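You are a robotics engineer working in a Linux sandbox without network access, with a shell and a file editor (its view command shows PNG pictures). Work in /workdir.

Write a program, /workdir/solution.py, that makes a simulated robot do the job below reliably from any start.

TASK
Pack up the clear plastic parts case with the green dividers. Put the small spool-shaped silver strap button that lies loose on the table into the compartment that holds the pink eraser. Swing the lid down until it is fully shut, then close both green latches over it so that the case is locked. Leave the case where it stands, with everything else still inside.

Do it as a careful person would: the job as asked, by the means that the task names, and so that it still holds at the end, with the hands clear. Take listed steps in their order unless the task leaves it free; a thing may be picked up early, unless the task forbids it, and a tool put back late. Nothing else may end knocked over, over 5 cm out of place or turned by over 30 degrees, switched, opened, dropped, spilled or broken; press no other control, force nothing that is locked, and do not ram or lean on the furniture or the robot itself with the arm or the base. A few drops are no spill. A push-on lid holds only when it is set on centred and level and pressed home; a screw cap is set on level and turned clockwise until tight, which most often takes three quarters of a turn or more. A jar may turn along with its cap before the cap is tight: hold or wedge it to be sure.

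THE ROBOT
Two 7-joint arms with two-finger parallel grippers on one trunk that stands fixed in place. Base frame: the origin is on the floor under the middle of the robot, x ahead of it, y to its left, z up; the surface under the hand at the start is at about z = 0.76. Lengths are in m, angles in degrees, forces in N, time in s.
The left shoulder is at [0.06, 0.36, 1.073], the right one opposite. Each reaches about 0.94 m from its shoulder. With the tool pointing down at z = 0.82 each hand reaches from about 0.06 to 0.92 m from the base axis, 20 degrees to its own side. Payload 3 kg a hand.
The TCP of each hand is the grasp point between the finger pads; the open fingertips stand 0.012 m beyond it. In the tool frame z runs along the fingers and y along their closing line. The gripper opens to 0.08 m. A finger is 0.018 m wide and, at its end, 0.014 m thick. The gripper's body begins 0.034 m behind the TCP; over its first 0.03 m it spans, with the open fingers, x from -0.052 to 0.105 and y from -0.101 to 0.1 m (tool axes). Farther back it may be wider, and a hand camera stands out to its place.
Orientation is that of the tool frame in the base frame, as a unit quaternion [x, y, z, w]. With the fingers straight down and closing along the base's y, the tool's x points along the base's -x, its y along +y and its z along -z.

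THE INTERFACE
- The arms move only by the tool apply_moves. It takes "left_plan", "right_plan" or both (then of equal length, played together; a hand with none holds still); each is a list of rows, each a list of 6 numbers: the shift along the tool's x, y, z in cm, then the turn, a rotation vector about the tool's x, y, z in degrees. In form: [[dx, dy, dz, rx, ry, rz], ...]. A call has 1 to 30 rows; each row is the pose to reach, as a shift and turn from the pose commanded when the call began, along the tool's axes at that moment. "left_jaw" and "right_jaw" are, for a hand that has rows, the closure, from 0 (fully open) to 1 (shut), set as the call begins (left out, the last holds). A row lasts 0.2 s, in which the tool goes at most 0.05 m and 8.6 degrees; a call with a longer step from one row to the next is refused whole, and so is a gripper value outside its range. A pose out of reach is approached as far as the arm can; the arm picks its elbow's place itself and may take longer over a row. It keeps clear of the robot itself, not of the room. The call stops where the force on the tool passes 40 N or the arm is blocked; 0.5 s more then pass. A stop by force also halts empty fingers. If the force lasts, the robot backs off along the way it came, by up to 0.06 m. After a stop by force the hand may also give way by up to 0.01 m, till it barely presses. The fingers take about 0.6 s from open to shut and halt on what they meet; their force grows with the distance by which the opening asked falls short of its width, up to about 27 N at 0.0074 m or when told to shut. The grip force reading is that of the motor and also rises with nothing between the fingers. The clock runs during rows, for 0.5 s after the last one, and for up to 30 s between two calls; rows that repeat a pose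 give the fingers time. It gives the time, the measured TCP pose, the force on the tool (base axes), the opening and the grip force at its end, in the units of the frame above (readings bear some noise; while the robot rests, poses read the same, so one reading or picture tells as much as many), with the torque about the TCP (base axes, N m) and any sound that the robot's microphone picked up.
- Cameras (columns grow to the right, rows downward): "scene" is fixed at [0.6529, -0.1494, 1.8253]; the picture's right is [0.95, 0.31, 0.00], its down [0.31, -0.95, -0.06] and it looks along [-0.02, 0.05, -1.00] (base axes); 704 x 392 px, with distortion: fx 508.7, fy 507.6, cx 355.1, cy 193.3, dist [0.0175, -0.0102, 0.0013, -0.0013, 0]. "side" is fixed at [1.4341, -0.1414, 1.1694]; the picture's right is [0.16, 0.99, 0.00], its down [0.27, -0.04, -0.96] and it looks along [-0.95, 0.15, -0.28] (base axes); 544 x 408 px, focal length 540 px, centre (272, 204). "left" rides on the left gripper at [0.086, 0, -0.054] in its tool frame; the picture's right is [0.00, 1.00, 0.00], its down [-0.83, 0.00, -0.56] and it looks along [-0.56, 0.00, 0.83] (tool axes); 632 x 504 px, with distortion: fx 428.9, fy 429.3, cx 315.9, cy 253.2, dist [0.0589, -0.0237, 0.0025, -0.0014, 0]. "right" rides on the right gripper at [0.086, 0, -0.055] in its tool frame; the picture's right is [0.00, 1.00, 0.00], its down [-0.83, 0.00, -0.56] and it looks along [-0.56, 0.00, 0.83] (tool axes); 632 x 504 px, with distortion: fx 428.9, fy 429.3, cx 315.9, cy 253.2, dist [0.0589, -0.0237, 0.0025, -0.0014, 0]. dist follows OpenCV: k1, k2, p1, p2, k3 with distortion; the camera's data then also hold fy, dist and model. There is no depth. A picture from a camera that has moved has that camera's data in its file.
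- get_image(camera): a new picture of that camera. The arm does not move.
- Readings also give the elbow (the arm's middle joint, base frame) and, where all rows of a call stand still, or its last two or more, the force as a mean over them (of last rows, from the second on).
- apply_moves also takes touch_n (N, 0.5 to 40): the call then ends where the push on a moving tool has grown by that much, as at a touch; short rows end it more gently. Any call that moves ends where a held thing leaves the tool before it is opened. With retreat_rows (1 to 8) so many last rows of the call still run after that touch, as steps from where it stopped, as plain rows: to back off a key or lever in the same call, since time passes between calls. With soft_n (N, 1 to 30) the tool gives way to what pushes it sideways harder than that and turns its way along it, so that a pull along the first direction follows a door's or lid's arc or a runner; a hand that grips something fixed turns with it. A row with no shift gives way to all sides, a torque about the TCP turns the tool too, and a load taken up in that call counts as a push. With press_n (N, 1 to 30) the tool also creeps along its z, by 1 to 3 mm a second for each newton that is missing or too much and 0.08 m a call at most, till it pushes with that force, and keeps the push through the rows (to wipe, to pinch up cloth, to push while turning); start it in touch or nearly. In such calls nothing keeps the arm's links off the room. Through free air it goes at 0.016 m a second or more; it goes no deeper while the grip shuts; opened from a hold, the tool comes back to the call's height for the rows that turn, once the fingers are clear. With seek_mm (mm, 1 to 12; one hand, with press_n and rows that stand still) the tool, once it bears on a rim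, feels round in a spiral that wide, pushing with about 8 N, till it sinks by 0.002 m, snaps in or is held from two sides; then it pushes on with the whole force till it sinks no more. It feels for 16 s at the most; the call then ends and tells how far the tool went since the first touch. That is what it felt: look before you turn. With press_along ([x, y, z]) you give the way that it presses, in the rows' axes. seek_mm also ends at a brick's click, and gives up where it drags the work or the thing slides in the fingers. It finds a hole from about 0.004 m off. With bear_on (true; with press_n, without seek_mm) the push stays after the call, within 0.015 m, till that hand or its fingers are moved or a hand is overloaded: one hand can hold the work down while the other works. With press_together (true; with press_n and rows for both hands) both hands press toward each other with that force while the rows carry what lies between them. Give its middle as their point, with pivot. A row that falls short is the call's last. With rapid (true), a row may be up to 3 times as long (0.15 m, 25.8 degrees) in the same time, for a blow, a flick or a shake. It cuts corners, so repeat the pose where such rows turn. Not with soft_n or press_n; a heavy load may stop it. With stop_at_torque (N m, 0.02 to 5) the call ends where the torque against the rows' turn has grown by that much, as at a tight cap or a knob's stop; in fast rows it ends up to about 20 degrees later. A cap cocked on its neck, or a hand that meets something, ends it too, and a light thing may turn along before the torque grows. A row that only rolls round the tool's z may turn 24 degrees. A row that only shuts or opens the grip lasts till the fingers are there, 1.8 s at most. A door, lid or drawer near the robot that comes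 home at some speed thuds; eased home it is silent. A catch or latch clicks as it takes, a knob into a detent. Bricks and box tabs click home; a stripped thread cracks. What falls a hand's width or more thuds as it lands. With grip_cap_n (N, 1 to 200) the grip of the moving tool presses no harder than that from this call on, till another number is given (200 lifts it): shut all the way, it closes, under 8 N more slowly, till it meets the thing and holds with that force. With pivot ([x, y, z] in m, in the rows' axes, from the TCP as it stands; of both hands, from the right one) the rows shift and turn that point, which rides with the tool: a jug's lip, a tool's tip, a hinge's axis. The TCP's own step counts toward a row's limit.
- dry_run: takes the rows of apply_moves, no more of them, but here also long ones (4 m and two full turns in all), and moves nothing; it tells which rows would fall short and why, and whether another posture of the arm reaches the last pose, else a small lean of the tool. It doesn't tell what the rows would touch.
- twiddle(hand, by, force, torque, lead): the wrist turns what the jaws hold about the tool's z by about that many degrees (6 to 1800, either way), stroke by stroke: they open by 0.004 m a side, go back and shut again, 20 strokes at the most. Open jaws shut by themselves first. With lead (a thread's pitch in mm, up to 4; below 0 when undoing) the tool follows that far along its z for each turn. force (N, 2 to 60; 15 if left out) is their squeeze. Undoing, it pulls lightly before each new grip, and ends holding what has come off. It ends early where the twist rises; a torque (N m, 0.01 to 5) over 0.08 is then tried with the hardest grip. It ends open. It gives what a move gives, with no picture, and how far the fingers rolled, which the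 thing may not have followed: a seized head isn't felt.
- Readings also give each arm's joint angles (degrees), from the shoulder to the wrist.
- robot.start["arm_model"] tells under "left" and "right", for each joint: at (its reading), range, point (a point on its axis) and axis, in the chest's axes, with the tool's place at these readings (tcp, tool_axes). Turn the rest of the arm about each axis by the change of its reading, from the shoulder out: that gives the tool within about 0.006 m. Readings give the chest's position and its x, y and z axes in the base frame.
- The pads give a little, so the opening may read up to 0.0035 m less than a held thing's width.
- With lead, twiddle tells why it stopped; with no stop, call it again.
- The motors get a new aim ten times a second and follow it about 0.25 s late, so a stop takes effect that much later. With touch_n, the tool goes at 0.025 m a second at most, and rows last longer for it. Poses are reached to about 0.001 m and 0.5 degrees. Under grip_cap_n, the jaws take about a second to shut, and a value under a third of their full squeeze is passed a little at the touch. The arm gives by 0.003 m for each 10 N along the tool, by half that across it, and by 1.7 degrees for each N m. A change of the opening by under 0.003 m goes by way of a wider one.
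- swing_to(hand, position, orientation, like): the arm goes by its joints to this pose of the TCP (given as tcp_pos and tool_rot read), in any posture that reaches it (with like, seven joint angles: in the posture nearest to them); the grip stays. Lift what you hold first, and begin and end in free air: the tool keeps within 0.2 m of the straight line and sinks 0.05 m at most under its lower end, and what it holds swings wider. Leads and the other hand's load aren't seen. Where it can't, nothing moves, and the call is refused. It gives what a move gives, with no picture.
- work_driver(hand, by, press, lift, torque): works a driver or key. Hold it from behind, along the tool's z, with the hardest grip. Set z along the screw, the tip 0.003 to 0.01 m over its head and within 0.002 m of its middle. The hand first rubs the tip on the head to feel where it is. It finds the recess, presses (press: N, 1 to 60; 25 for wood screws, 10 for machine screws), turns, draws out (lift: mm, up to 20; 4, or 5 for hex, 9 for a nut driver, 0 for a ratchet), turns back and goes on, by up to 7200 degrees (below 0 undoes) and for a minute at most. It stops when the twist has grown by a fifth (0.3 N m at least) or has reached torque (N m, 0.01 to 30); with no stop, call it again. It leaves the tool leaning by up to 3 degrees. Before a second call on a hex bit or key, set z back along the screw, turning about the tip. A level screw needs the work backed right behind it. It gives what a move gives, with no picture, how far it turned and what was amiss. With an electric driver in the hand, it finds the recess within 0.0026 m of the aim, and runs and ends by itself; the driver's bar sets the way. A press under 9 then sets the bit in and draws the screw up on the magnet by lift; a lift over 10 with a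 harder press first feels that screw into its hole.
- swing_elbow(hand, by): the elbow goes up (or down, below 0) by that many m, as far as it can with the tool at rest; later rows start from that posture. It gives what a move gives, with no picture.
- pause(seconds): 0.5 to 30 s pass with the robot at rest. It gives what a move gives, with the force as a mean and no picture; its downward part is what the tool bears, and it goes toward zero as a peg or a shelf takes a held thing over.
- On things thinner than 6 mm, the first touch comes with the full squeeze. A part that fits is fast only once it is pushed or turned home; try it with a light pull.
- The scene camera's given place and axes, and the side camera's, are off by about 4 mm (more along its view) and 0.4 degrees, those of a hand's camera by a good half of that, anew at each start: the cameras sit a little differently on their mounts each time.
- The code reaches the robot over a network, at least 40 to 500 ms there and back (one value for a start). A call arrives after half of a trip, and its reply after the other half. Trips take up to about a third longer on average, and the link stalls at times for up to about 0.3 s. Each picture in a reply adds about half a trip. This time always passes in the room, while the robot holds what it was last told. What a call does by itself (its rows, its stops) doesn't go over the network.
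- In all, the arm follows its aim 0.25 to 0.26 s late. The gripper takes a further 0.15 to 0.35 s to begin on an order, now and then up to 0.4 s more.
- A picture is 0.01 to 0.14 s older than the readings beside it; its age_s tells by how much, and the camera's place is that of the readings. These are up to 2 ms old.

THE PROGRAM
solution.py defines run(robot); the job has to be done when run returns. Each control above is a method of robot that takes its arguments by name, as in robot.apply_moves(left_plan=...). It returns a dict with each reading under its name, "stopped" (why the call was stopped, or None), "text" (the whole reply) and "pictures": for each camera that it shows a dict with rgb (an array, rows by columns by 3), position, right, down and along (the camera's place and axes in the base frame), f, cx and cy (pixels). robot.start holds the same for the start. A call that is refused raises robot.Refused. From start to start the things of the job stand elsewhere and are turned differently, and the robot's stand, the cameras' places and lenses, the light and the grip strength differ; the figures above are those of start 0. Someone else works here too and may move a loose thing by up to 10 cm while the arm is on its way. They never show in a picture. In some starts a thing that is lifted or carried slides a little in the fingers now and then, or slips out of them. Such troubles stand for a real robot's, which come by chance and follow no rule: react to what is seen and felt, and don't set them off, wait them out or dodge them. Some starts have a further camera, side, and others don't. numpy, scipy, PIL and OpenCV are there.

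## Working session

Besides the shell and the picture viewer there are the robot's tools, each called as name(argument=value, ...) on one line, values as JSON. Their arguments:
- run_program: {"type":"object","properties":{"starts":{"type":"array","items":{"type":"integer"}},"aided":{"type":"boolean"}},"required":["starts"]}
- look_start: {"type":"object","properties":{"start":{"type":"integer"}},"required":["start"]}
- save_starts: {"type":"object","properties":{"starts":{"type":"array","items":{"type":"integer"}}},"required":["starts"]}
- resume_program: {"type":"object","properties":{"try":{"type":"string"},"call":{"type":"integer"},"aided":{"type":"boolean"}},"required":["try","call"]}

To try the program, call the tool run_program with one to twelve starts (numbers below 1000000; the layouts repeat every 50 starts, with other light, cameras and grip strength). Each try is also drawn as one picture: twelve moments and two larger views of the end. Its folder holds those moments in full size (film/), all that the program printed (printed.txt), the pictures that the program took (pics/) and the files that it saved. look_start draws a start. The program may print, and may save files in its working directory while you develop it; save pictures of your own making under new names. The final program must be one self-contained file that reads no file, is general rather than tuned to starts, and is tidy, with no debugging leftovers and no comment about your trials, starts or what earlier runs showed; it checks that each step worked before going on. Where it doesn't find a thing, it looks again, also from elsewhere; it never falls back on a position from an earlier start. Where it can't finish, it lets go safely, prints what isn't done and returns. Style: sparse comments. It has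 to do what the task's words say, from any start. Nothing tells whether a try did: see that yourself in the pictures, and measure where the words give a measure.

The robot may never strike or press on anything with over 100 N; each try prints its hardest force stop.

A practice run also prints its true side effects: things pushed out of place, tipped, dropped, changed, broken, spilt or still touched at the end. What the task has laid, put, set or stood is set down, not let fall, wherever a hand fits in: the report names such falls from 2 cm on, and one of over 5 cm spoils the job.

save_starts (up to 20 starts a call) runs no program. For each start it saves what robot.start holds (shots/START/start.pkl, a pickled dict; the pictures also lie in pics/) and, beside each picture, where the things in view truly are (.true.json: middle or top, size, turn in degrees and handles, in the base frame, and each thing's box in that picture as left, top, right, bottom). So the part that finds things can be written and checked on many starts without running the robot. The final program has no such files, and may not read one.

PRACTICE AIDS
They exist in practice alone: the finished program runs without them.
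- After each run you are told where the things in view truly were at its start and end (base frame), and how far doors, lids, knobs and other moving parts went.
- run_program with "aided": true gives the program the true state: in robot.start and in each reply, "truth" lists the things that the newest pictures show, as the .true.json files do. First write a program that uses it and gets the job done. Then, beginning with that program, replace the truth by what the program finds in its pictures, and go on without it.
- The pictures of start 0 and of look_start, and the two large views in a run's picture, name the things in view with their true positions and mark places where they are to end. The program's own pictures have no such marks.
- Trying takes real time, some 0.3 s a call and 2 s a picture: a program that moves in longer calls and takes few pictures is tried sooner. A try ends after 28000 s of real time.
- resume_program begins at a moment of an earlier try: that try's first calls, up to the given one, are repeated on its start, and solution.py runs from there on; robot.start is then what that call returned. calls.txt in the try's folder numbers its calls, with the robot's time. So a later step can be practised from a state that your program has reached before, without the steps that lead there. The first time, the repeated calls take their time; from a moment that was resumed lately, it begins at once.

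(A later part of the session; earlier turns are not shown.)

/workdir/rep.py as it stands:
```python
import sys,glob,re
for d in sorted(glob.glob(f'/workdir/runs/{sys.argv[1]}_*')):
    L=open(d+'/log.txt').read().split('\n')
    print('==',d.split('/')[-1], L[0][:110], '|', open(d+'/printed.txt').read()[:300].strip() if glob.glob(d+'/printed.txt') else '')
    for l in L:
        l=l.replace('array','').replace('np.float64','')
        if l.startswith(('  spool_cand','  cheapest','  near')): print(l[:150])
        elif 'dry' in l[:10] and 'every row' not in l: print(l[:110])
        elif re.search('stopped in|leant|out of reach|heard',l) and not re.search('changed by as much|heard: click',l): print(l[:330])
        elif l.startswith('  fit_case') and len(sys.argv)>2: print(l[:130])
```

run_program(starts=[2,3,4,5,6,7], aided=true)

```text
start 2: the program ran to its end; ended at 139 s after 44 calls; force stops 0; side effects: none; picture: runs/019_start2/film.png
truly, at the start (base frame, m): strap button middle [0.668, 0.231, 0.768], turned -172.0 degrees; parts case middle [0.66, -0.216, 0.777], turned 176.0 degrees; parts case lid middle [0.655, -0.299, 0.857], turned to 100.0 degrees (shut 0.0, open 115.0); green latch middle [0.744, -0.131, 0.776], turned to 80.0 degrees (shut 0.0, open 80.0); green latch middle [0.581, -0.121, 0.776], turned to 80.0 degrees (shut 0.0, open 80.0); tuner power key middle [0.429, -0.349, 0.843], slid to -0.0 (shut 0.0, open 0.002); clip-on tuner middle [0.432, -0.365, 0.825], turned 176.0 degrees; spray cap middle [0.526, -0.051, 0.876], turned 180.0 degrees; spray button middle [0.526, -0.051, 0.877], slid to -0.0 (shut 0.0, open 0.004); b string tuning key middle [0.508, -0.319, 0.82], turned to -0.0 degrees (shut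 0.0, open 360.0); high e string tuning key middle [0.545, -0.321, 0.828], turned to -0.0 degrees (shut 0.0, open 360.0); g string tuning key middle [0.471, -0.316, 0.811], turned to -0.0 degrees (shut 0.0, open 360.0); a string tuning key middle [0.501, -0.429, 0.82], turned to 0.0 degrees (shut 0.0, open 360.0); low e string tuning key middle [0.538, -0.432, 0.828], turned to 0.0 degrees (shut 0.0, open 360.0); d string tuning key middle [0.464, -0.427, 0.811], turned to 0.0 degrees (shut 0.0, open 360.0); polish spray bottle middle [0.526, -0.051, 0.812], turned 180.0 degrees
truly, at the end (base frame, m): strap button middle [0.668, 0.231, 0.768], turned -172.0 degrees; parts case middle [0.66, -0.216, 0.777], turned 176.0 degrees; parts case lid middle [0.655, -0.299, 0.857], turned to 100.0 degrees (shut 0.0, open 115.0); green latch middle [0.744, -0.131, 0.776], turned to 80.0 degrees (shut 0.0, open 80.0); green latch middle [0.581, -0.121, 0.776], turned to 80.0 degrees (shut 0.0, open 80.0); spare neck tuning key middle [0.448, 0.428, 0.837], turned to -0.0 degrees (shut 0.0, open 360.0); spare neck tuning key middle [0.483, 0.441, 0.843], turned to -0.0 degrees (shut 0.0, open 360.0); tuner power key middle [0.429, -0.349, 0.843], slid to -0.0 (shut 0.0, open 0.002); spare neck tuning key middle [0.413, 0.416, 0.831], turned to -0.0 degrees (shut 0.0, open 360.0); clip-on tuner middle [0.432, -0.365, 0.825], turned 176.0 degrees; spare neck tuning key middle [0.484, 0.328, 0.837], turned to 0.0 degrees (shut 0.0, open 360.0); spare neck tuning key middle [0.519, 0.341, 0.843], turned to 0.0 degrees (shut 0.0, open 360.0); spare neck tuning key middle [0.449, 0.315, 0.831], turned to 0.0 degrees (shut 0.0, open 360.0); a string tuning key middle [0.501, -0.429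, 0.82], turned to 0.0 degrees (shut 0.0, open 360.0); d string tuning key middle [0.464, -0.427, 0.811], turned to 0.0 degrees (shut 0.0, open 360.0); low e string tuning key middle [0.538, -0.432, 0.828], turned to 0.0 degrees (shut 0.0, open 360.0)
truly, parts that move: parts case lid turns from 0 (shut) to 115 (open) degrees: 100 at the start, 100 to 100 on the way, 100 at the end; green latch turns from 0 (shut) to 80 (open) degrees: 80 at the start, 80 to 80 on the way, 80 at the end; green latch turns from 0 (shut) to 80 (open) degrees: 80 at the start, 80 to 80 on the way, 80 at the end; tuner power key slides from 0 (shut) to 2 (open) mm: -0 at the start, -0 to -0 on the way, -0 at the end; spray button slides from 0 (shut) to 4 (open) mm: -0 at the start, -0 to -0 on the way, -0 at the end; b string tuning key turns from 0 (shut) to 360 (open) degrees: -0 at the start, -0 to -0 on the way, -0 at the end; high e string tuning key turns from 0 (shut) to 360 (open) degrees: -0 at the start, -0 to -0 on the way, -0 at the end; g string tuning key turns from 0 (shut) to 360 (open) degrees: -0 at the start, -0 to -0 on the way, -0 at the end
solution.py:357: RuntimeWarning: invalid value encountered in divide
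  share = shift[good] * step / (shift[good] * step + np.linalg.norm(base))
Stopped: row 24 goes too far. Not done: put the strap button in with the eraser, shut the lid, close both latches.

start 3: the program ran to its end; ended at 122 s after 53 calls; force stops 0; side effects: none; picture: runs/019_start3/film.png
truly, at the start (base frame, m): strap button middle [0.742, 0.15, 0.768], turned 24.0 degrees; parts case middle [0.61, -0.266, 0.777], turned 176.0 degrees; parts case lid middle [0.605, -0.349, 0.857], turned to 100.0 degrees (shut 0.0, open 115.0); green latch middle [0.694, -0.181, 0.776], turned to 80.0 degrees (shut 0.0, open 80.0); green latch middle [0.531, -0.171, 0.776], turned to 80.0 degrees (shut 0.0, open 80.0); tuner power key middle [0.379, -0.399, 0.843], slid to -0.0 (shut 0.0, open 0.002); clip-on tuner middle [0.382, -0.415, 0.825], turned 176.0 degrees; high e string tuning key middle [0.495, -0.371, 0.828], turned to -0.0 degrees (shut 0.0, open 360.0); b string tuning key middle [0.458, -0.369, 0.82], turned to -0.0 degrees (shut 0.0, open 360.0); g string tuning key middle [0.421, -0.366, 0.811], turned to -0.0 degrees (shut 0.0, open 360.0); low e string tuning key middle [0.488, -0.482, 0.828], turned to 0.0 degrees (shut 0.0, open 360.0); bridge pin middle [0.581, 0.133, 0.765], turned -124.0 degrees; a string tuning key middle [0.451, -0.479, 0.82], turned to 0.0 degrees (shut 0.0, open 360.0); bridge pin middle [0.574, 0.149, 0.765], turned -130.0 degrees; spray cap middle [0.476, -0.101, 0.876], turned 180.0 degrees; spray button middle [0.476, -0.101, 0.877], slid to -0.0 (shut 0.0, open 0.004)
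truly, at the end (base frame, m): strap button middle [0.742, 0.15, 0.768], turned 24.0 degrees; parts case middle [0.61, -0.266, 0.777], turned 176.0 degrees; parts case lid middle [0.605, -0.349, 0.857], turned to 100.0 degrees (shut 0.0, open 115.0); green latch middle [0.694, -0.181, 0.776], turned to 80.0 degrees (shut 0.0, open 80.0); green latch middle [0.531, -0.171, 0.776], turned to 80.0 degrees (shut 0.0, open 80.0); spare neck tuning key middle [0.469, 0.291, 0.843], turned to 0.0 degrees (shut 0.0, open 360.0); bridge pin middle [0.701, -0.241, 0.767], turned -104.0 degrees; spare neck tuning key middle [0.434, 0.278, 0.837], turned to 0.0 degrees (shut 0.0, open 360.0); bridge pin middle [0.698, -0.295, 0.767], turned -84.0 degrees; bone saddle middle [0.632, -0.245, 0.765], turned 172.0 degrees; bone saddle middle [0.63, -0.295, 0.765], turned 178.0 degrees; bridge pin middle [0.56, 0.159, 0.765], turned -144.0 degrees; bridge pin middle [0.574, 0.149, 0.765], turned -130.0 degrees; fretted guitar neck middle [0.611, 0.437, 0.822], turned -152.0 degrees; sheet of plastic film middle [0.582, 0.151, 0.76], its own corners [[0.586, 0.211, 0.76], [0.522, 0.155, 0.761], [0.579, 0.091, 0.76], [0.642, 0.148, 0.76]], 100% lying open; bridge pin middle [0.581, 0.133, 0.765], turned -124.0 degrees
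truly, parts that move: parts case lid turns from 0 (shut) to 115 (open) degrees: 100 at the start, 100 to 100 on the way, 100 at the end; green latch turns from 0 (shut) to 80 (open) degrees: 80 at the start, 80 to 80 on the way, 80 at the end; green latch turns from 0 (shut) to 80 (open) degrees: 80 at the start, 80 to 80 on the way, 80 at the end; tuner power key slides from 0 (shut) to 2 (open) mm: -0 at the start, -0 to -0 on the way, -0 at the end; high e string tuning key turns from 0 (shut) to 360 (open) degrees: -0 at the start, -0 to -0 on the way, -0 at the end; b string tuning key turns from 0 (shut) to 360 (open) degrees: -0 at the start, -0 to -0 on the way, -0 at the end; g string tuning key turns from 0 (shut) to 360 (open) degrees: -0 at the start, -0 to -0 on the way, -0 at the end; low e string tuning key turns from 0 (shut) to 360 (open) degrees: 0 at the start, 0 to 0 on the way, 0 at the end
Stopped: the rows must be a list of 1 to 30 entries. Not done: put the strap button in with the eraser, shut the lid, close both latches.

start 4: the program ran to its end; ended at 400 s after 126 calls; force stops 0; side effects: none; picture: runs/019_start4/film.png
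truly, at the start (base frame, m): strap button middle [0.823, 0.217, 0.768], turned 33.0 degrees; parts case middle [0.71, -0.216, 0.777], turned 176.0 degrees; parts case lid middle [0.705, -0.299, 0.857], turned to 100.0 degrees (shut 0.0, open 115.0); green latch middle [0.794, -0.131, 0.776], turned to 80.0 degrees (shut 0.0, open 80.0); green latch middle [0.631, -0.121, 0.776], turned to 80.0 degrees (shut 0.0, open 80.0); tuner power key middle [0.479, -0.349, 0.843], slid to -0.0 (shut 0.0, open 0.002); clip-on tuner middle [0.482, -0.365, 0.825], turned 176.0 degrees; spray cap middle [0.576, -0.05, 0.876], turned -180.0 degrees; spray button middle [0.576, -0.05, 0.877], slid to -0.0 (shut 0.0, open 0.004); b string tuning key middle [0.559, -0.318, 0.82], turned to -0.0 degrees (shut 0.0, open 360.0); g string tuning key middle [0.522, -0.316, 0.811], turned to -0.0 degrees (shut 0.0, open 360.0); high e string tuning key middle [0.595, -0.321, 0.828], turned to -0.0 degrees (shut 0.0, open 360.0); spare neck tuning key middle [0.569, 0.341, 0.843], turned to 0.0 degrees (shut 0.0, open 360.0); a string tuning key middle [0.551, -0.429, 0.82], turned to 0.0 degrees (shut 0.0, open 360.0); d string tuning key middle [0.514, -0.426, 0.811], turned to 0.0 degrees (shut 0.0, open 360.0); spare neck tuning key middle [0.534, 0.328, 0.837], turned to 0.0 degrees (shut 0.0, open 360.0)
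truly, at the end (base frame, m): strap button middle [0.823, 0.217, 0.768], turned 33.0 degrees; parts case middle [0.71, -0.216, 0.777], turned 176.0 degrees; parts case lid middle [0.705, -0.299, 0.857], turned to 100.0 degrees (shut 0.0, open 115.0); green latch middle [0.794, -0.131, 0.776], turned to 80.0 degrees (shut 0.0, open 80.0); green latch middle [0.631, -0.121, 0.776], turned to 80.0 degrees (shut 0.0, open 80.0); spare neck tuning key middle [0.462, 0.416, 0.831], turned to -0.0 degrees (shut 0.0, open 360.0); spare neck tuning key middle [0.499, 0.315, 0.831], turned to 0.0 degrees (shut 0.0, open 360.0); spare neck tuning key middle [0.498, 0.429, 0.837], turned to -0.0 degrees (shut 0.0, open 360.0); spare neck tuning key middle [0.534, 0.328, 0.837], turned to 0.0 degrees (shut 0.0, open 360.0); spare neck tuning key middle [0.533, 0.441, 0.843], turned to -0.0 degrees (shut 0.0, open 360.0); spare neck tuning key middle [0.569, 0.341, 0.843], turned to 0.0 degrees (shut 0.0, open 360.0); tuner power key middle [0.479, -0.349, 0.843], slid to -0.0 (shut 0.0, open 0.002); clip-on tuner middle [0.482, -0.365, 0.825], turned 176.0 degrees; d string tuning key middle [0.514, -0.426, 0.811], turned to 0.0 degrees (shut 0.0, open 360.0); a string tuning key middle [0.551, -0.429, 0.82], turned to 0.0 degrees (shut 0.0, open 360.0); low e string tuning key middle [0.588, -0.431, 0.828], turned to 0.0 degrees (shut 0.0, open 360.0)
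truly, parts that move: parts case lid turns from 0 (shut) to 115 (open) degrees: 100 at the start, 100 to 100 on the way, 100 at the end; green latch turns from 0 (shut) to 80 (open) degrees: 80 at the start, 80 to 80 on the way, 80 at the end; green latch turns from 0 (shut) to 80 (open) degrees: 80 at the start, 80 to 80 on the way, 80 at the end; tuner power key slides from 0 (shut) to 2 (open) mm: -0 at the start, -0 to -0 on the way, -0 at the end; spray button slides from 0 (shut) to 4 (open) mm: -0 at the start, -0 to -0 on the way, -0 at the end; b string tuning key turns from 0 (shut) to 360 (open) degrees: -0 at the start, -0 to -0 on the way, -0 at the end; g string tuning key turns from 0 (shut) to 360 (open) degrees: -0 at the start, -0 to -0 on the way, -0 at the end; high e string tuning key turns from 0 (shut) to 360 (open) degrees: -0 at the start, -0 to -0 on the way, -0 at the end
Stopped: the rows must be a list of 1 to 30 entries. Not done: put the strap button in with the eraser, shut the lid, close both latches.

start 5: the program ran to its end; ended at 359 s after 130 calls; force stops 1, the hardest at 41 N; side effects: none; picture: runs/019_start5/film.png
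truly, at the start (base frame, m): strap button middle [0.501, 0.213, 0.767], turned 135.0 degrees; parts case middle [0.66, -0.266, 0.777], turned 176.0 degrees; parts case lid middle [0.655, -0.349, 0.857], turned to 100.0 degrees (shut 0.0, open 115.0); green latch middle [0.744, -0.181, 0.776], turned to 80.0 degrees (shut 0.0, open 80.0); green latch middle [0.581, -0.171, 0.776], turned to 80.0 degrees (shut 0.0, open 80.0); spray cap middle [0.526, -0.1, 0.876], turned -180.0 degrees; spray button middle [0.526, -0.1, 0.877], slid to -0.0 (shut 0.0, open 0.004); tuner power key middle [0.429, -0.399, 0.843], slid to -0.0 (shut 0.0, open 0.002); clip-on tuner middle [0.432, -0.415, 0.825], turned 176.0 degrees; b string tuning key middle [0.509, -0.368, 0.82], turned to -0.0 degrees (shut 0.0, open 360.0); g string tuning key middle [0.472, -0.366, 0.811], turned to -0.0 degrees (shut 0.0, open 360.0); high e string tuning key middle [0.545, -0.371, 0.828], turned to -0.0 degrees (shut 0.0, open 360.0); polish spray bottle middle [0.526, -0.1, 0.812], turned -180.0 degrees; a string tuning key middle [0.501, -0.479, 0.82], turned to 0.0 degrees (shut 0.0, open 360.0); d string tuning key middle [0.464, -0.476, 0.811], turned to 0.0 degrees (shut 0.0, open 360.0); low e string tuning key middle [0.538, -0.481, 0.828], turned to 0.0 degrees (shut 0.0, open 360.0)
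truly, at the end (base frame, m): strap button middle [0.501, 0.213, 0.767], turned 135.0 degrees; parts case middle [0.66, -0.266, 0.777], turned 176.0 degrees; parts case lid middle [0.655, -0.349, 0.857], turned to 100.0 degrees (shut 0.0, open 115.0); green latch middle [0.744, -0.181, 0.776], turned to 80.0 degrees (shut 0.0, open 80.0); green latch middle [0.581, -0.171, 0.776], turned to 80.0 degrees (shut 0.0, open 80.0); spare neck tuning key middle [0.519, 0.291, 0.843], turned to 0.0 degrees (shut 0.0, open 360.0); spare neck tuning key middle [0.484, 0.278, 0.837], turned to 0.0 degrees (shut 0.0, open 360.0); high e string tuning key middle [0.545, -0.371, 0.828], turned to -0.0 degrees (shut 0.0, open 360.0); spare neck tuning key middle [0.449, 0.265, 0.831], turned to 0.0 degrees (shut 0.0, open 360.0); spray cap middle [0.526, -0.1, 0.876], turned -180.0 degrees; spray button middle [0.526, -0.1, 0.877], slid to -0.0 (shut 0.0, open 0.004); bridge pin middle [0.61, 0.159, 0.765], turned -144.0 degrees; bone saddle middle [0.682, -0.245, 0.765], turned 172.0 degrees; bone saddle middle [0.681, -0.295, 0.765], turned 178.0 degrees; bridge pin middle [0.624, 0.15, 0.765], turned -130.0 degrees; pink eraser middle [0.605, -0.226, 0.77], turned 168.0 degrees
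truly, parts that move: parts case lid turns from 0 (shut) to 115 (open) degrees: 100 at the start, 100 to 100 on the way, 100 at the end; green latch turns from 0 (shut) to 80 (open) degrees: 80 at the start, 80 to 80 on the way, 80 at the end; green latch turns from 0 (shut) to 80 (open) degrees: 80 at the start, 80 to 80 on the way, 80 at the end; spray button slides from 0 (shut) to 4 (open) mm: -0 at the start, -0 to -0 on the way, -0 at the end; tuner power key slides from 0 (shut) to 2 (open) mm: -0 at the start, -0 to -0 on the way, -0 at the end; b string tuning key turns from 0 (shut) to 360 (open) degrees: -0 at the start, -0 to -0 on the way, -0 at the end; g string tuning key turns from 0 (shut) to 360 (open) degrees: -0 at the start, -0 to -0 on the way, -0 at the end; high e string tuning key turns from 0 (shut) to 360 (open) degrees: -0 at the start, -0 to -0 on the way, -0 at the end
solution.py:357: RuntimeWarning: invalid value encountered in divide
  share = shift[good] * step / (shift[good] * step + np.linalg.norm(base))
Stopped: the strap button could not be moved. Not done: put the strap button in with the eraser, shut the lid, close both latches.

start 6: the program ran to its end; ended at 409 s after 191 calls; force stops 0; side effects: none; picture: runs/019_start6/film.png
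truly, at the start (base frame, m): strap button middle [0.496, 0.225, 0.767], turned -154.0 degrees; parts case middle [0.66, -0.216, 0.777], turned 176.0 degrees; parts case lid middle [0.655, -0.299, 0.857], turned to 100.0 degrees (shut 0.0, open 115.0); green latch middle [0.744, -0.131, 0.776], turned to 80.0 degrees (shut 0.0, open 80.0); green latch middle [0.581, -0.121, 0.776], turned to 80.0 degrees (shut 0.0, open 80.0); spray cap middle [0.526, -0.05, 0.876], turned -180.0 degrees; spray button middle [0.526, -0.05, 0.877], slid to -0.0 (shut 0.0, open 0.004); high e string tuning key middle [0.545, -0.321, 0.828], turned to -0.0 degrees (shut 0.0, open 360.0); low e string tuning key middle [0.538, -0.431, 0.828], turned to 0.0 degrees (shut 0.0, open 360.0); tuner power key middle [0.429, -0.349, 0.843], slid to -0.0 (shut 0.0, open 0.002); b string tuning key middle [0.509, -0.318, 0.82], turned to -0.0 degrees (shut 0.0, open 360.0); polish spray bottle middle [0.526, -0.05, 0.812], turned -180.0 degrees; a string tuning key middle [0.501, -0.429, 0.82], turned to 0.0 degrees (shut 0.0, open 360.0); clip-on tuner middle [0.432, -0.365, 0.825], turned 176.0 degrees; g string tuning key middle [0.472, -0.316, 0.811], turned to -0.0 degrees (shut 0.0, open 360.0); neck rest middle [0.636, -0.382, 0.808], turned 176.0 degrees
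truly, at the end (base frame, m): strap button middle [0.496, 0.225, 0.767], turned -154.0 degrees; parts case middle [0.66, -0.216, 0.777], turned 176.0 degrees; parts case lid middle [0.655, -0.299, 0.857], turned to 100.0 degrees (shut 0.0, open 115.0); green latch middle [0.744, -0.131, 0.776], turned to 80.0 degrees (shut 0.0, open 80.0); green latch middle [0.581, -0.121, 0.776], turned to 80.0 degrees (shut 0.0, open 80.0); spray cap middle [0.526, -0.05, 0.876], turned -180.0 degrees; spray button middle [0.526, -0.05, 0.877], slid to -0.0 (shut 0.0, open 0.004); tuner power key middle [0.429, -0.349, 0.843], slid to -0.0 (shut 0.0, open 0.002); b string tuning key middle [0.509, -0.318, 0.82], turned to -0.0 degrees (shut 0.0, open 360.0); g string tuning key middle [0.472, -0.316, 0.811], turned to -0.0 degrees (shut 0.0, open 360.0); high e string tuning key middle [0.545, -0.321, 0.828], turned to -0.0 degrees (shut 0.0, open 360.0); clip-on tuner middle [0.432, -0.365, 0.825], turned 176.0 degrees; spare neck tuning key middle [0.519, 0.341, 0.843], turned to 0.0 degrees (shut 0.0, open 360.0); spare neck tuning key middle [0.484, 0.328, 0.837], turned to 0.0 degrees (shut 0.0, open 360.0); bridge pin middle [0.61, 0.209, 0.765], turned -144.0 degrees; bridge pin middle [0.624, 0.2, 0.765], turned -130.0 degrees
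truly, parts that move: parts case lid turns from 0 (shut) to 115 (open) degrees: 100 at the start, 100 to 100 on the way, 100 at the end; green latch turns from 0 (shut) to 80 (open) degrees: 80 at the start, 80 to 80 on the way, 80 at the end; green latch turns from 0 (shut) to 80 (open) degrees: 80 at the start, 80 to 80 on the way, 80 at the end; spray button slides from 0 (shut) to 4 (open) mm: -0 at the start, -0 to -0 on the way, -0 at the end; high e string tuning key turns from 0 (shut) to 360 (open) degrees: -0 at the start, -0 to -0 on the way, -0 at the end; low e string tuning key turns from 0 (shut) to 360 (open) degrees: 0 at the start, 0 to 0 on the way, 0 at the end; tuner power key slides from 0 (shut) to 2 (open) mm: -0 at the start, -0 to -0 on the way, -0 at the end; b string tuning key turns from 0 (shut) to 360 (open) degrees: -0 at the start, -0 to -0 on the way, -0 at the end
solution.py:357: RuntimeWarning: invalid value encountered in divide
  share = shift[good] * step / (shift[good] * step + np.linalg.norm(base))
Stopped: the lid does not go fully down. Not done: shut the lid, close both latches.

start 7: the program ran to its end; ended at 85 s after 37 calls; force stops 1, the hardest at 44 N; side effects: none; picture: runs/019_start7/film.png
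truly, at the start (base frame, m): strap button middle [0.686, 0.224, 0.768], turned 79.0 degrees; parts case middle [0.66, -0.216, 0.777], turned 176.0 degrees; parts case lid middle [0.655, -0.299, 0.857], turned to 100.0 degrees (shut 0.0, open 115.0); green latch middle [0.744, -0.131, 0.776], turned to 80.0 degrees (shut 0.0, open 80.0); green latch middle [0.581, -0.121, 0.776], turned to 80.0 degrees (shut 0.0, open 80.0); spray cap middle [0.526, -0.05, 0.876], turned -180.0 degrees; spray button middle [0.526, -0.05, 0.877], slid to -0.0 (shut 0.0, open 0.004); high e string tuning key middle [0.545, -0.321, 0.828], turned to -0.0 degrees (shut 0.0, open 360.0); b string tuning key middle [0.509, -0.318, 0.82], turned to -0.0 degrees (shut 0.0, open 360.0); spare neck tuning key middle [0.519, 0.341, 0.843], turned to 0.0 degrees (shut 0.0, open 360.0); spare neck tuning key middle [0.484, 0.328, 0.837], turned to 0.0 degrees (shut 0.0, open 360.0); clip-on tuner middle [0.432, -0.365, 0.825], turned 176.0 degrees; g string tuning key middle [0.472, -0.316, 0.811], turned to -0.0 degrees (shut 0.0, open 360.0); spare neck tuning key middle [0.449, 0.315, 0.831], turned to 0.0 degrees (shut 0.0, open 360.0); low e string tuning key middle [0.538, -0.431, 0.828], turned to 0.0 degrees (shut 0.0, open 360.0); bridge pin middle [0.631, 0.183, 0.765], turned -124.0 degrees
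truly, at the end (base frame, m): strap button middle [0.686, 0.224, 0.768], turned 79.0 degrees; parts case middle [0.66, -0.216, 0.777], turned 176.0 degrees; parts case lid middle [0.655, -0.299, 0.857], turned to 100.0 degrees (shut 0.0, open 115.0); green latch middle [0.744, -0.131, 0.776], turned to 80.0 degrees (shut 0.0, open 80.0); green latch middle [0.581, -0.121, 0.776], turned to 80.0 degrees (shut 0.0, open 80.0); spray cap middle [0.526, -0.05, 0.876], turned -180.0 degrees; spray button middle [0.526, -0.05, 0.877], slid to -0.0 (shut 0.0, open 0.004); spare neck tuning key middle [0.519, 0.341, 0.843], turned to 0.0 degrees (shut 0.0, open 360.0); spare neck tuning key middle [0.484, 0.328, 0.837], turned to 0.0 degrees (shut 0.0, open 360.0); high e string tuning key middle [0.545, -0.321, 0.828], turned to -0.0 degrees (shut 0.0, open 360.0); bridge pin middle [0.61, 0.209, 0.765], turned -144.0 degrees; bridge pin middle [0.624, 0.2, 0.765], turned -130.0 degrees; bridge pin middle [0.631, 0.183, 0.765], turned -124.0 degrees; spare neck tuning key middle [0.449, 0.315, 0.831], turned to 0.0 degrees (shut 0.0, open 360.0); sheet of plastic film middle [0.632, 0.202, 0.76], its own corners [[0.635, 0.262, 0.76], [0.572, 0.205, 0.761], [0.629, 0.142, 0.76], [0.692, 0.198, 0.76]], 100% lying open; b string tuning key middle [0.509, -0.318, 0.82], turned to -0.0 degrees (shut 0.0, open 360.0)
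truly, parts that move: parts case lid turns from 0 (shut) to 115 (open) degrees: 100 at the start, 100 to 100 on the way, 100 at the end; green latch turns from 0 (shut) to 80 (open) degrees: 80 at the start, 80 to 80 on the way, 80 at the end; green latch turns from 0 (shut) to 80 (open) degrees: 80 at the start, 80 to 80 on the way, 80 at the end; spray button slides from 0 (shut) to 4 (open) mm: -0 at the start, -0 to -0 on the way, -0 at the end; high e string tuning key turns from 0 (shut) to 360 (open) degrees: -0 at the start, -0 to -0 on the way, -0 at the end; b string tuning key turns from 0 (shut) to 360 (open) degrees: -0 at the start, -0 to -0 on the way, -0 at the end; spare neck tuning key turns from 0 (shut) to 360 (open) degrees: 0 at the start, 0 to 0 on the way, 0 at the end; spare neck tuning key turns from 0 (shut) to 360 (open) degrees: 0 at the start, 0 to 0 on the way, 0 at the end
Stopped: the rows must be a list of 1 to 30 entries. Not done: put the strap button in with the eraser, shut the lid, close both latches.
```

```bash
cd /workdir; python rep.py 019 | cut -c1-170 | grep -v "heard: thud stopped in row .. (right" | head -70
```

```text
== 019_start2 truth [(0.668, 0.231, 0.768, -172.0), (0.66, -0.216, 176.0), 100.0, 80.0, 80.0] | solution.py:357: RuntimeWarning: invalid value encountered in divide
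  share = shift[good] * step / (shift[good] * step + np.linalg.norm(base))
Stopped: row 24 goes too far. Not done: put the strap button in with the eraser, shut the lid, close both latches.
#4 r t=12.6 n=22 p=[0.5924, -0.1558, 1.0306] z=[ 0. -0.] q7=118.6 F=[0.0, -0.7, 0.5] op=0.0799 g=0.0 right hand out of reach, approached as far as the arm can: row 20 (ro
#6 r t=14.2 n=8 p=[0.5924, -0.1566, 1.0306] z=[ 0. -0.] q7=118.6 F=[-0.7, 0.4, 0.2] op=0.0799 g=0.2 right hand out of reach, approached as far as the arm can: row 1 (row 
#8 r t=15.9 n=8 p=[0.5924, -0.1566, 1.0306] z=[ 0. -0.] q7=118.6 F=[-0.2, -0.3, -0.3] op=0.0799 g=0.1 right hand out of reach, approached as far as the arm can: row 1 (ro
#18 l t=51.6 n=22 p=[0.3842, 0.2246, 1.0304] z=[-0.  0.] q7=118.7 F=[0.0, -0.5, -0.3] op=0.08 g=0.0 left hand out of reach, approached as far as the arm can: row 21 (row 
#20 l t=53.3 n=22 p=[0.384, 0.2243, 1.0308] z=[-0.  0.] q7=118.7 F=[-0.4, -0.8, -0.5] op=0.08 g=0.0 left hand out of reach, approached as far as the arm can: row 1 (row 1
#33 l t=85.6 n=22 p=[0.7202, 0.2232, 1.0288] z=[-0.   -0.01] q7=118.9 F=[0.0, 0.4, -0.7] op=0.08 g=0.0 left hand out of reach, approached as far as the arm can: row 20 (r
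  spool_candidates 22.9s [(0.39, ([0.3327, 0.4758]), 120.0), (0.36, ([0.6677, 0.2323]), 180.0), (0.35, ([0.3892, 0.4933]), 80.0), (0.35, ([0.3376, 0.3
  cheapest 1.1s (142, (([0.3321, 0.4779, 0.7772]), ([ 0.2482, -0.5345, -0.8079]), ([ 0.4045, -0.7006,  0.5878]), (0.029)))
#40 dry left hand would fall short: row 12, 15, 16, 17, 18 (row 12: the arm would meet the robot's body; short
#41 dry left hand would fall short: row 15, 16, 17, 18, 19, 20, 21, 22, 23, 24, 25, 26, 27, 28, 29 (row 15: jo
#42 dry left hand would fall short: row 9, 10, 11, 12, 13, 14, 15, 16, 17 (row 9: joint 2, 7 at its end (1 is 
== 019_start3 truth [(0.742, 0.15, 0.768, 24.0), (0.61, -0.266, 176.0), 100.0, 80.0, 80.0] | Stopped: the rows must be a list of 1 to 30 entries. Not done: put the strap 
#9 r t=20.1 n=22 p=[0.6802, -0.2502, 1.0298] z=[0. 0.] q7=-208.8 F=[0.4, -0.4, -1.1] op=0.0802 g=0.0 right hand out of reach, approached as far as the arm can: row 12 (ro
#11 r t=24.5 n=16 p=[0.6789, -0.251, 1.03] z=[ 0. -0.] q7=-208.5 F=[0.2, -1.0, 0.2] op=0.0802 g=0.1 right hand out of reach, approached as far as the arm can: row 1 (row 
#12 l t=28.1 n=17 p=[0.5301, -0.1711, 1.0375] z=[-0.  0.] q7=51.5 F=[0.0, 0.0, -0.2] op=0.0802 g=0.1 left hand out of reach, approached as far as the arm can: row 14 (row
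#14 l t=33.7 n=22 p=[0.4719, -0.0461, 1.0348] z=[0.01 0.  ] q7=118.8 F=[0.0, -0.4, 0.1] op=0.0802 g=0.0 left hand out of reach, approached as far as the arm can: row 17 (
#16 l t=35.1 n=22 p=[0.4713, -0.0444, 1.034] z=[-0.  0.] q7=118.7 F=[-0.2, 0.0, 0.7] op=0.0802 g=0.0 left hand out of reach, approached as far as the arm can: row 1 (row 
#18 l t=36.7 n=22 p=[0.4714, -0.0444, 1.034] z=[-0.  0.] q7=118.7 F=[0.1, 0.1, -0.2] op=0.0802 g=0.1 left hand out of reach, approached as far as the arm can: row 1 (row 
#27 l t=64.8 n=22 p=[0.6081, 0.2231, 1.0299] z=[ 0. -0.] q7=118.9 F=[0.3, -0.3, -0.5] op=0.0802 g=0.0 left hand out of reach, approached as far as the arm can: row 21 (ro
#29 l t=66.3 n=22 p=[0.608, 0.2232, 1.0299] z=[-0. -0.] q7=118.8 F=[-0.7, 0.4, -0.8] op=0.0802 g=0.0 left hand out of reach, approached as far as the arm can: row 1 (row 
#31 l t=67.8 n=22 p=[0.608, 0.2232, 1.0299] z=[-0. -0.] q7=118.8 F=[0.2, -0.8, 0.7] op=0.0802 g=0.1 left hand out of reach, approached as far as the arm can: row 1 (row 1
#33 l t=69.2 n=22 p=[0.608, 0.2232, 1.0299] z=[-0. -0.] q7=118.8 F=[-0.8, -0.3, -1.0] op=0.0802 g=0.1 left hand out of reach, approached as far as the arm can: row 1 (row
  spool_candidates 18.9s [(0.65, ([0.7417, 0.1508]), 30.0), (0.65, ([0.7417, 0.1506]), 30.0), (0.51, ([0.367 , 0.3322]), 0.0), (0.46, ([0.745 , 0.1499
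  cheapest 3.4s (0, [])
  cheapest 1.3s (0, [])
#35 l t=97.8 n=22 p=[0.608, 0.2232, 1.0299] z=[-0. -0.] q7=118.8 F=[0.0, 0.4, -0.3] op=0.0802 g=0.1 left hand out of reach, approached as far as the arm can: row 1 (row 1
#37 l t=99.3 n=22 p=[0.608, 0.2232, 1.0299] z=[-0. -0.] q7=118.8 F=[0.0, 0.0, -0.2] op=0.0802 g=0.2 left hand out of reach, approached as far as the arm can: row 1 (row 1
#39 l t=100.8 n=22 p=[0.608, 0.2232, 1.0299] z=[-0. -0.] q7=118.8 F=[0.0, -0.8, -0.1] op=0.0802 g=0.2 left hand out of reach, approached as far as the arm can: row 1 (row
#41 l t=102.3 n=22 p=[0.608, 0.2232, 1.0299] z=[-0. -0.] q7=118.8 F=[-0.1, -0.4, -0.1] op=0.0802 g=0.1 left hand out of reach, approached as far as the arm can: row 1 (ro
#43 l t=103.8 n=22 p=[0.608, 0.2232, 1.0299] z=[-0. -0.] q7=118.8 F=[0.5, 0.3, 0.2] op=0.0802 g=0.0 left hand out of reach, approached as far as the arm can: row 1 (row 1
  spool_candidates 11.2s [(0.52, ([0.367 , 0.3322]), 0.0), (0.4, ([0.3698, 0.2701]), 0.0), (0.39, ([0.6565, 0.3376]), 280.0), (0.35, ([0.5582, 0.3238]
  cheapest 0.7s (104, (([0.3664, 0.3322, 0.7739]), ([-0.1045,  0.    , -0.9945]), ([-0.9945,  0.    ,  0.1045]), (0.03)))
#45 dry left hand would fall short: row 1, 2, 3, 4, 5, 6, 7, 15, 16, 17, 18, 19, 20, 21 (row 1: joint 2, 7 at 
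#46 dry left hand would fall short: row 1, 2, 3, 4, 5, 6, 7, 15, 18, 19, 20, 21 (row 1: joint 2, 7 at its end 
#47 dry left hand would fall short: row 1, 2, 3, 4, 5, 6, 7 (row 1: joint 2, 7 at its end (1 is at the shoulde
#48 dry left hand would fall short: row 1, 2, 3, 4, 5, 6, 7 (row 1: joint 2, 7 at its end (1 is at the shoulde
#49 dry left hand would fall short: row 1, 2, 3, 4, 5, 6, 7 (row 1: joint 2, 7 at its end (1 is at the shoulde
#50 dry left hand would fall short: row 1, 2, 3, 4, 5, 6, 7, 13, 14, 15, 16 (row 1: joint 2, 7 at its end (1 i
#51 dry left hand would fall short: row 1, 2, 3, 4, 5, 6, 13, 14, 15, 16, 17, 18, 19 (row 1: joint 2, 7 at its
#52 l t=122.0 n=22 p=[0.608, 0.2232, 1.0299] z=[-0. -0.] q7=118.8 F=[-0.1, -0.1, 0.2] op=0.0802 g=0.0 left hand out of reach, approached as far as the arm can: row 1 (row
== 019_start4 truth [(0.823, 0.217, 0.768, 33.0), (0.71, -0.216, 176.0), 100.0, 80.0, 80.0] | Stopped: the rows must be a list of 1 to 30 entries. Not done: put the strap
#5 r t=14.7 n=22 p=[0.6488, -0.1852, 1.0299] z=[0.   0.01] q7=-208.9 F=[0.1, -0.1, 0.6] op=0.0802 g=0.1 right hand out of reach, approached as far as the arm can: row 16 
#7 r t=15.6 n=22 p=[0.6491, -0.1842, 1.0294] z=[0. 0.] q7=-208.9 F=[0.1, 0.2, -0.3] op=0.0802 g=0.0 right hand out of reach, approached as far as the arm can: row 1 (row 
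#22 l t=58.2 n=22 p=[0.4403, 0.2352, 1.0292] z=[-0.   -0.01] q7=118.6 F=[0.0, 0.2, -0.7] op=0.0799 g=0.0 left hand out of reach, approached as far as the arm can: row 22 
#31 l t=82.9 n=22 p=[0.608, 0.2258, 1.031] z=[0.01 0.01] q7=118.8 F=[-0.3, 0.2, -0.1] op=0.0799 g=0.0 left hand out of reach, approached as far as the arm can: row 21 (ro
#33 l t=83.8 n=22 p=[0.6081, 0.2259, 1.0306] z=[0.01 0.  ] q7=118.6 F=[-0.4, 0.2, 0.1] op=0.0799 g=0.0 left hand out of reach, approached as far as the arm can: row 1 (ro
#35 l t=84.8 n=22 p=[0.6081, 0.2259, 1.0306] z=[0.01 0.  ] q7=118.6 F=[0.0, -0.5, 0.7] op=0.0799 g=0.1 left hand out of reach, approached as far as the arm can: row 1 (ro
  spool_candidates 20.4s [(0.5, ([0.8225, 0.2176]), 30.0), (0.38, ([0.4695, 0.5316]), 140.0), (0.32, ([0.7485, 0.3873]), 250.0), (0.31, ([0.3691, 0.30
  cheapest 3.4s (0, [])
  cheapest 0.8s (0, [])
#44 l t=138.2 n=22 p=[0.6127, 0.2128, 1.0296] z=[ 0. -0.] q7=118.8 F=[-0.2, 0.4, -0.7] op=0.0799 g=0.1 left hand out of reach, approached as far as the arm can: row 21 (r
#52 l t=163.9 n=22 p=[0.7318, 0.2224, 1.0309] z=[0.01 0.01] q7=-208.9 F=[-0.5, -1.1, -0.2] op=0.0799 g=0.0 left hand out of reach, approached as far as the arm can: row 8
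  spool_candidates 15.8s [(0.5, ([0.8225, 0.2169]), 40.0), (0.33, ([0.4074, 0.1716]), 300.0), (0.31, ([0.4333, 0.2526]), 20.0), (0.3, ([ 0.9063, -0.05
  cheapest 3.0s (0, [])
  cheapest 0.8s (0, [])
#59 l t=200.1 n=22 p=[0.6135, 0.2116, 1.0304] z=[ 0.01 -0.  ] q7=118.9 F=[-0.2, -0.5, -0.2] op=0.0799 g=0.0 left hand out of reach, approached as far as the arm can: row 
#61 l t=201.1 n=22 p=[0.6134, 0.2121, 1.03] z=[ 0.01 -0.  ] q7=118.5 F=[0.3, 0.7, -0.1] op=0.0799 g=0.0 left hand out of reach, approached as far as the arm can: row 1 (r
#63 l t=202.0 n=22 p=[0.6134, 0.2124, 1.03] z=[ 0.01 -0.  ] q7=118.5 F=[0.3, -0.3, -0.1] op=0.0799 g=0.1 left hand out of reach, approached as far as the arm can: row 1 (
  spool_candidates 12.8s [(0.48, ([0.8225, 0.2176]), 40.0), (0.44, ([0.4382, 0.2024]), 30.0), (0.42, ([0.3901, 0.2881]), 330.0), (0.41, ([0.4347, 0.24
  cheapest 3.6s (0, [])
  cheapest 3.4s (0, [])
#74 l t=252.4 n=22 p=[0.4079, 0.2096, 1.031] z=[ 0.   -0.01] q7=118.7 F=[-0.5, 0.7, 0.0] op=0.0799 g=0.0 left hand out of reach, approached as far as the arm can: row 22 
#76 l t=253.3 n=22 p=[0.408, 0.2106, 1.031] z=[-0.01 -0.  ] q7=118.8 F=[-0.5, 0.1, 0.4] op=0.0799 g=0.2 left hand out of reach, approached as far as the arm can: row 1 (r
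#78 l t=254.3 n=22 p=[0.4085, 0.2116, 1.0322] z=[-0.01 -0.  ] q7=118.6 F=[-0.3, 0.0, 0.7] op=0.0799 g=0.1 left hand out of reach, approached as far as the arm can: row 1 
  spool_candidates 10.0s [(0.45, ([0.4193, 0.4863]), 220.0), (0.44, ([0.3621, 0.4989]), 60.0), (0.42, ([0.4424, 0.1877]), 0.0), (0.41, ([0.4095, 0.125
  cheapest 1.8s (332, (([0.4197, 0.4858, 0.7739]), ([ 0.0672, -0.0801, -0.9945]), ([-0.6393,  0.7618, -0.1045]), (0.038)))
  near 0.16 [0.4214 0.4982 0.7675] 320.0
```

```bash
cd /workdir; wc -l src/*.py; cat src/b_arm.py
```

```text
  379 src/a_vision.py
  143 src/b_arm.py
   74 src/c_plan.py
  286 src/d_job.py
   35 src/dev.py
   10 src/dev2.py
   11 src/x1.py
   29 src/x_grip.py
   15 src/x_track.py
  982 total


# ---------------------------------------------------------------- the arms

SHOULDERS = {"left": np.array([0.06, 0.36, 1.073]), "right": np.array([0.06, -0.36, 1.073])}
FULL_OPENING, TIP, ARM_RADIUS = 0.08, 0.012, 0.065
TRAVEL, APPROACH = TABLE + 0.23, 0.11


def surface_points(*spans, gap=0.008):
    ticks = [np.linspace(a, b, 2 + int(abs(b - a) / gap)) for a, b in spans]
    points = corners(*ticks)
    return points[np.any([np.isin(points[:, i], span) for i, span in enumerate(spans)], 0)]


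HAND = np.vstack([surface_points(*box) for box in (
    ((-0.022, 0.022), (-0.101, 0.101), (-0.075, -0.035)),
    ((-0.032, 0.032), (-0.103, 0.103), (-0.105, -0.075)),
    ((-0.052, -0.025), (-0.019, 0.019), (-0.082, -0.042)),
    ((0.064, 0.105), (-0.018, 0.018), (-0.085, -0.046)),
    ((-0.045, 0.045), (-0.045, 0.045), (-0.200, -0.105)))])


@functools.lru_cache
def finger_points(opening):
    half = opening / 2
    one = np.vstack([surface_points((-0.009, 0.009), (half, half + 0.014), (-0.008, TIP), gap=0.005),
                     surface_points((-0.0105, 0.0105), (half + 0.008, half + 0.026), (-0.035, -0.02))])
    return np.vstack([one, one * (1, -1, 1)])


class Arm:
    def __init__(self, robot, side):
        self.robot, self.side, self.shoulder = robot, side, SHOULDERS[side]
        self.reading = robot.start
        self.aim = None
        self.mount = np.zeros(3)
        model = robot.start["arm_model"][side]
        sense = -np.sign(np.dot(model["axis"][6], np.asarray(model["tool_axes"])[2]))
        self.roll_range = np.sort(sense * np.array(model["range"][6]))

    def read(self, name):
        return self.reading[f"{self.side}_{name}"]

    def pose(self):
        return np.array(self.read("tcp_pos")), Rotation.from_quat(self.read("tool_rot")).as_matrix()

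    def wrist_roll(self, pos, rot):
        """The roll that the last joint needs for this pose, and the tool's yaw counted to match it."""
        out = pos - 0.207 * rot[:, 2] - self.shoulder
        bearing = np.degrees(np.arctan2(out[1], out[0]))
        yaw = np.degrees(np.arctan2(rot[1, 0] + rot[0, 1], rot[0, 0] - rot[1, 1]))
        middle = self.roll_range.mean()
        roll = (yaw - bearing - middle) % 360 - 180 + middle
        return roll, roll + bearing

    def forearm(self, pos, rot):
        """The middles of balls that cover the wrist joint and the forearm next to it."""
        flange = pos - 0.207 * rot[:, 2]
        side = unit(np.cross(rot[:, 2], self.shoulder - flange))
        joint = flange + 0.088 * np.cross(side, rot[:, 2])
        inward = unit(self.shoulder - joint)
        return joint + np.array([0 * side, 0.055 * side, -0.055 * side, 0.08 * inward, 0.16 * inward])

    def reaches(self, pos, rot):
        stretch = np.linalg.norm(self.forearm(pos, rot)[0] - self.shoulder)
        roll = self.wrist_roll(pos, rot)[0]
        return 0.25 < stretch < 0.708 and self.roll_range[0] + 4 < roll < self.roll_range[1] - 4

    def path(self, start, poses, step, angle):
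        """Short steps through the poses; lean and yaw change evenly, within the last joint's range."""
        def numbers(pos, rot):
            yaw = self.wrist_roll(pos, rot)[1]
            return np.r_[pos, Rotation.from_matrix(rot @ upright(yaw).T).as_rotvec(degrees=True), yaw]

        stations, out = [numbers(*pose) for pose in (start, *poses)], []
        for a, b in zip(stations, stations[1:]):
            sweep = abs(b[6] - a[6]) + np.linalg.norm(b[3:6] - a[3:6])
            count = max(1, int(np.ceil(max(np.linalg.norm(b[:3] - a[:3]) / step, sweep / angle))))
            out += [(x[:3], Rotation.from_rotvec(x[3:6], degrees=True).as_matrix() @ upright(x[6]))
                    for x in np.linspace(a, b, count + 1)[1:]]
        return out

    def plan(self, start, poses):
        p0, r0 = start
        rows = [np.zeros(6)]
        for p, r in poses:
            spin = Rotation.from_matrix(r0.T @ r).as_rotvec(degrees=True)
            if np.linalg.norm(spin - rows[-1][3:]) > 180:
                spin -= 360 * unit(spin)
            rows.append(np.r_[(p - p0) @ r0 * 100, spin])
        return {f"{self.side}_plan": [row.tolist() for row in rows[1:]]}

    def move(self, *poses, opening=None, step=0.045, settle=2, pressing=False, **options):
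        """Goes through the poses; tells whether it got there. `pressing`: the tool is held off its last aim."""
        start = self.aim if pressing and self.aim else self.pose()
        path = self.path(start, poses, step, 7.5)
        path += path[-1:] * settle
        if opening is not None:
            options[f"{self.side}_jaw"] = float(np.clip(1 - opening / FULL_OPENING, 0, 1))
        for first in range(0, len(path), 22):
            rows = path[first:first + 22]
            self.reading = self.robot.apply_moves(**self.plan(start, rows), **options)
            start = self.aim = rows[-1]
            if self.reading["stopped"] or "out of reach" in self.reading["text"]:
                self.aim = None
                return False
        return True

    def route(self, pos, rot, height):
        """The way to a pose by a height that clears what is on the table."""
        here, held = self.pose()
        via = [(np.r_[p[:2], height], r) for p, r in ((here, held), (pos, rot)) if p[2] < height - 0.01]
        return [*via, (pos, rot)]

    def travel(self, pos, rot, opening=None, height=TRAVEL):
        return self.move(*self.route(pos, rot, height), opening=opening)

    def could(self, *poses):
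        rows = self.path(self.pose(), poses, 0.2, 30)
        return not self.robot.dry_run(**self.plan(self.pose(), rows)).get(f"{self.side} hand would fall short")

    def park(self):
        self.travel(np.array([0.42, 1.17 * self.shoulder[1], 1.1]), upright(180))

    def grip(self, opening, rows=5):
        self.move(self.pose(), opening=opening, settle=rows)

    def heard(self, sound):
        return any(line.startswith("heard") and sound in line for line in self.reading["text"].splitlines())

    def look(self):
        pic = self.robot.get_image(camera=self.side)["pictures"][self.side]
        return shifted(dict(pic, clear_rows=FINGER_ROW), self.mount)

    def look_at(self, target, yaw, height=0.24):
        """A picture with `target` in the middle of the part that the fingers leave clear."""
        inward = unit((self.shoulder - target) * (1, 1, 0))
        pos = target + UP * height + heading(yaw) * (0.47 * (height + 0.054) - CAMERA_AT[0])
        while not self.reaches(pos, upright(yaw)) and (self.shoulder - pos) @ inward > 0.4:
            pos = pos + 0.01 * inward
        self.travel(pos, upright(yaw), height=min(TRAVEL, pos[2]))
        return self.look()
```

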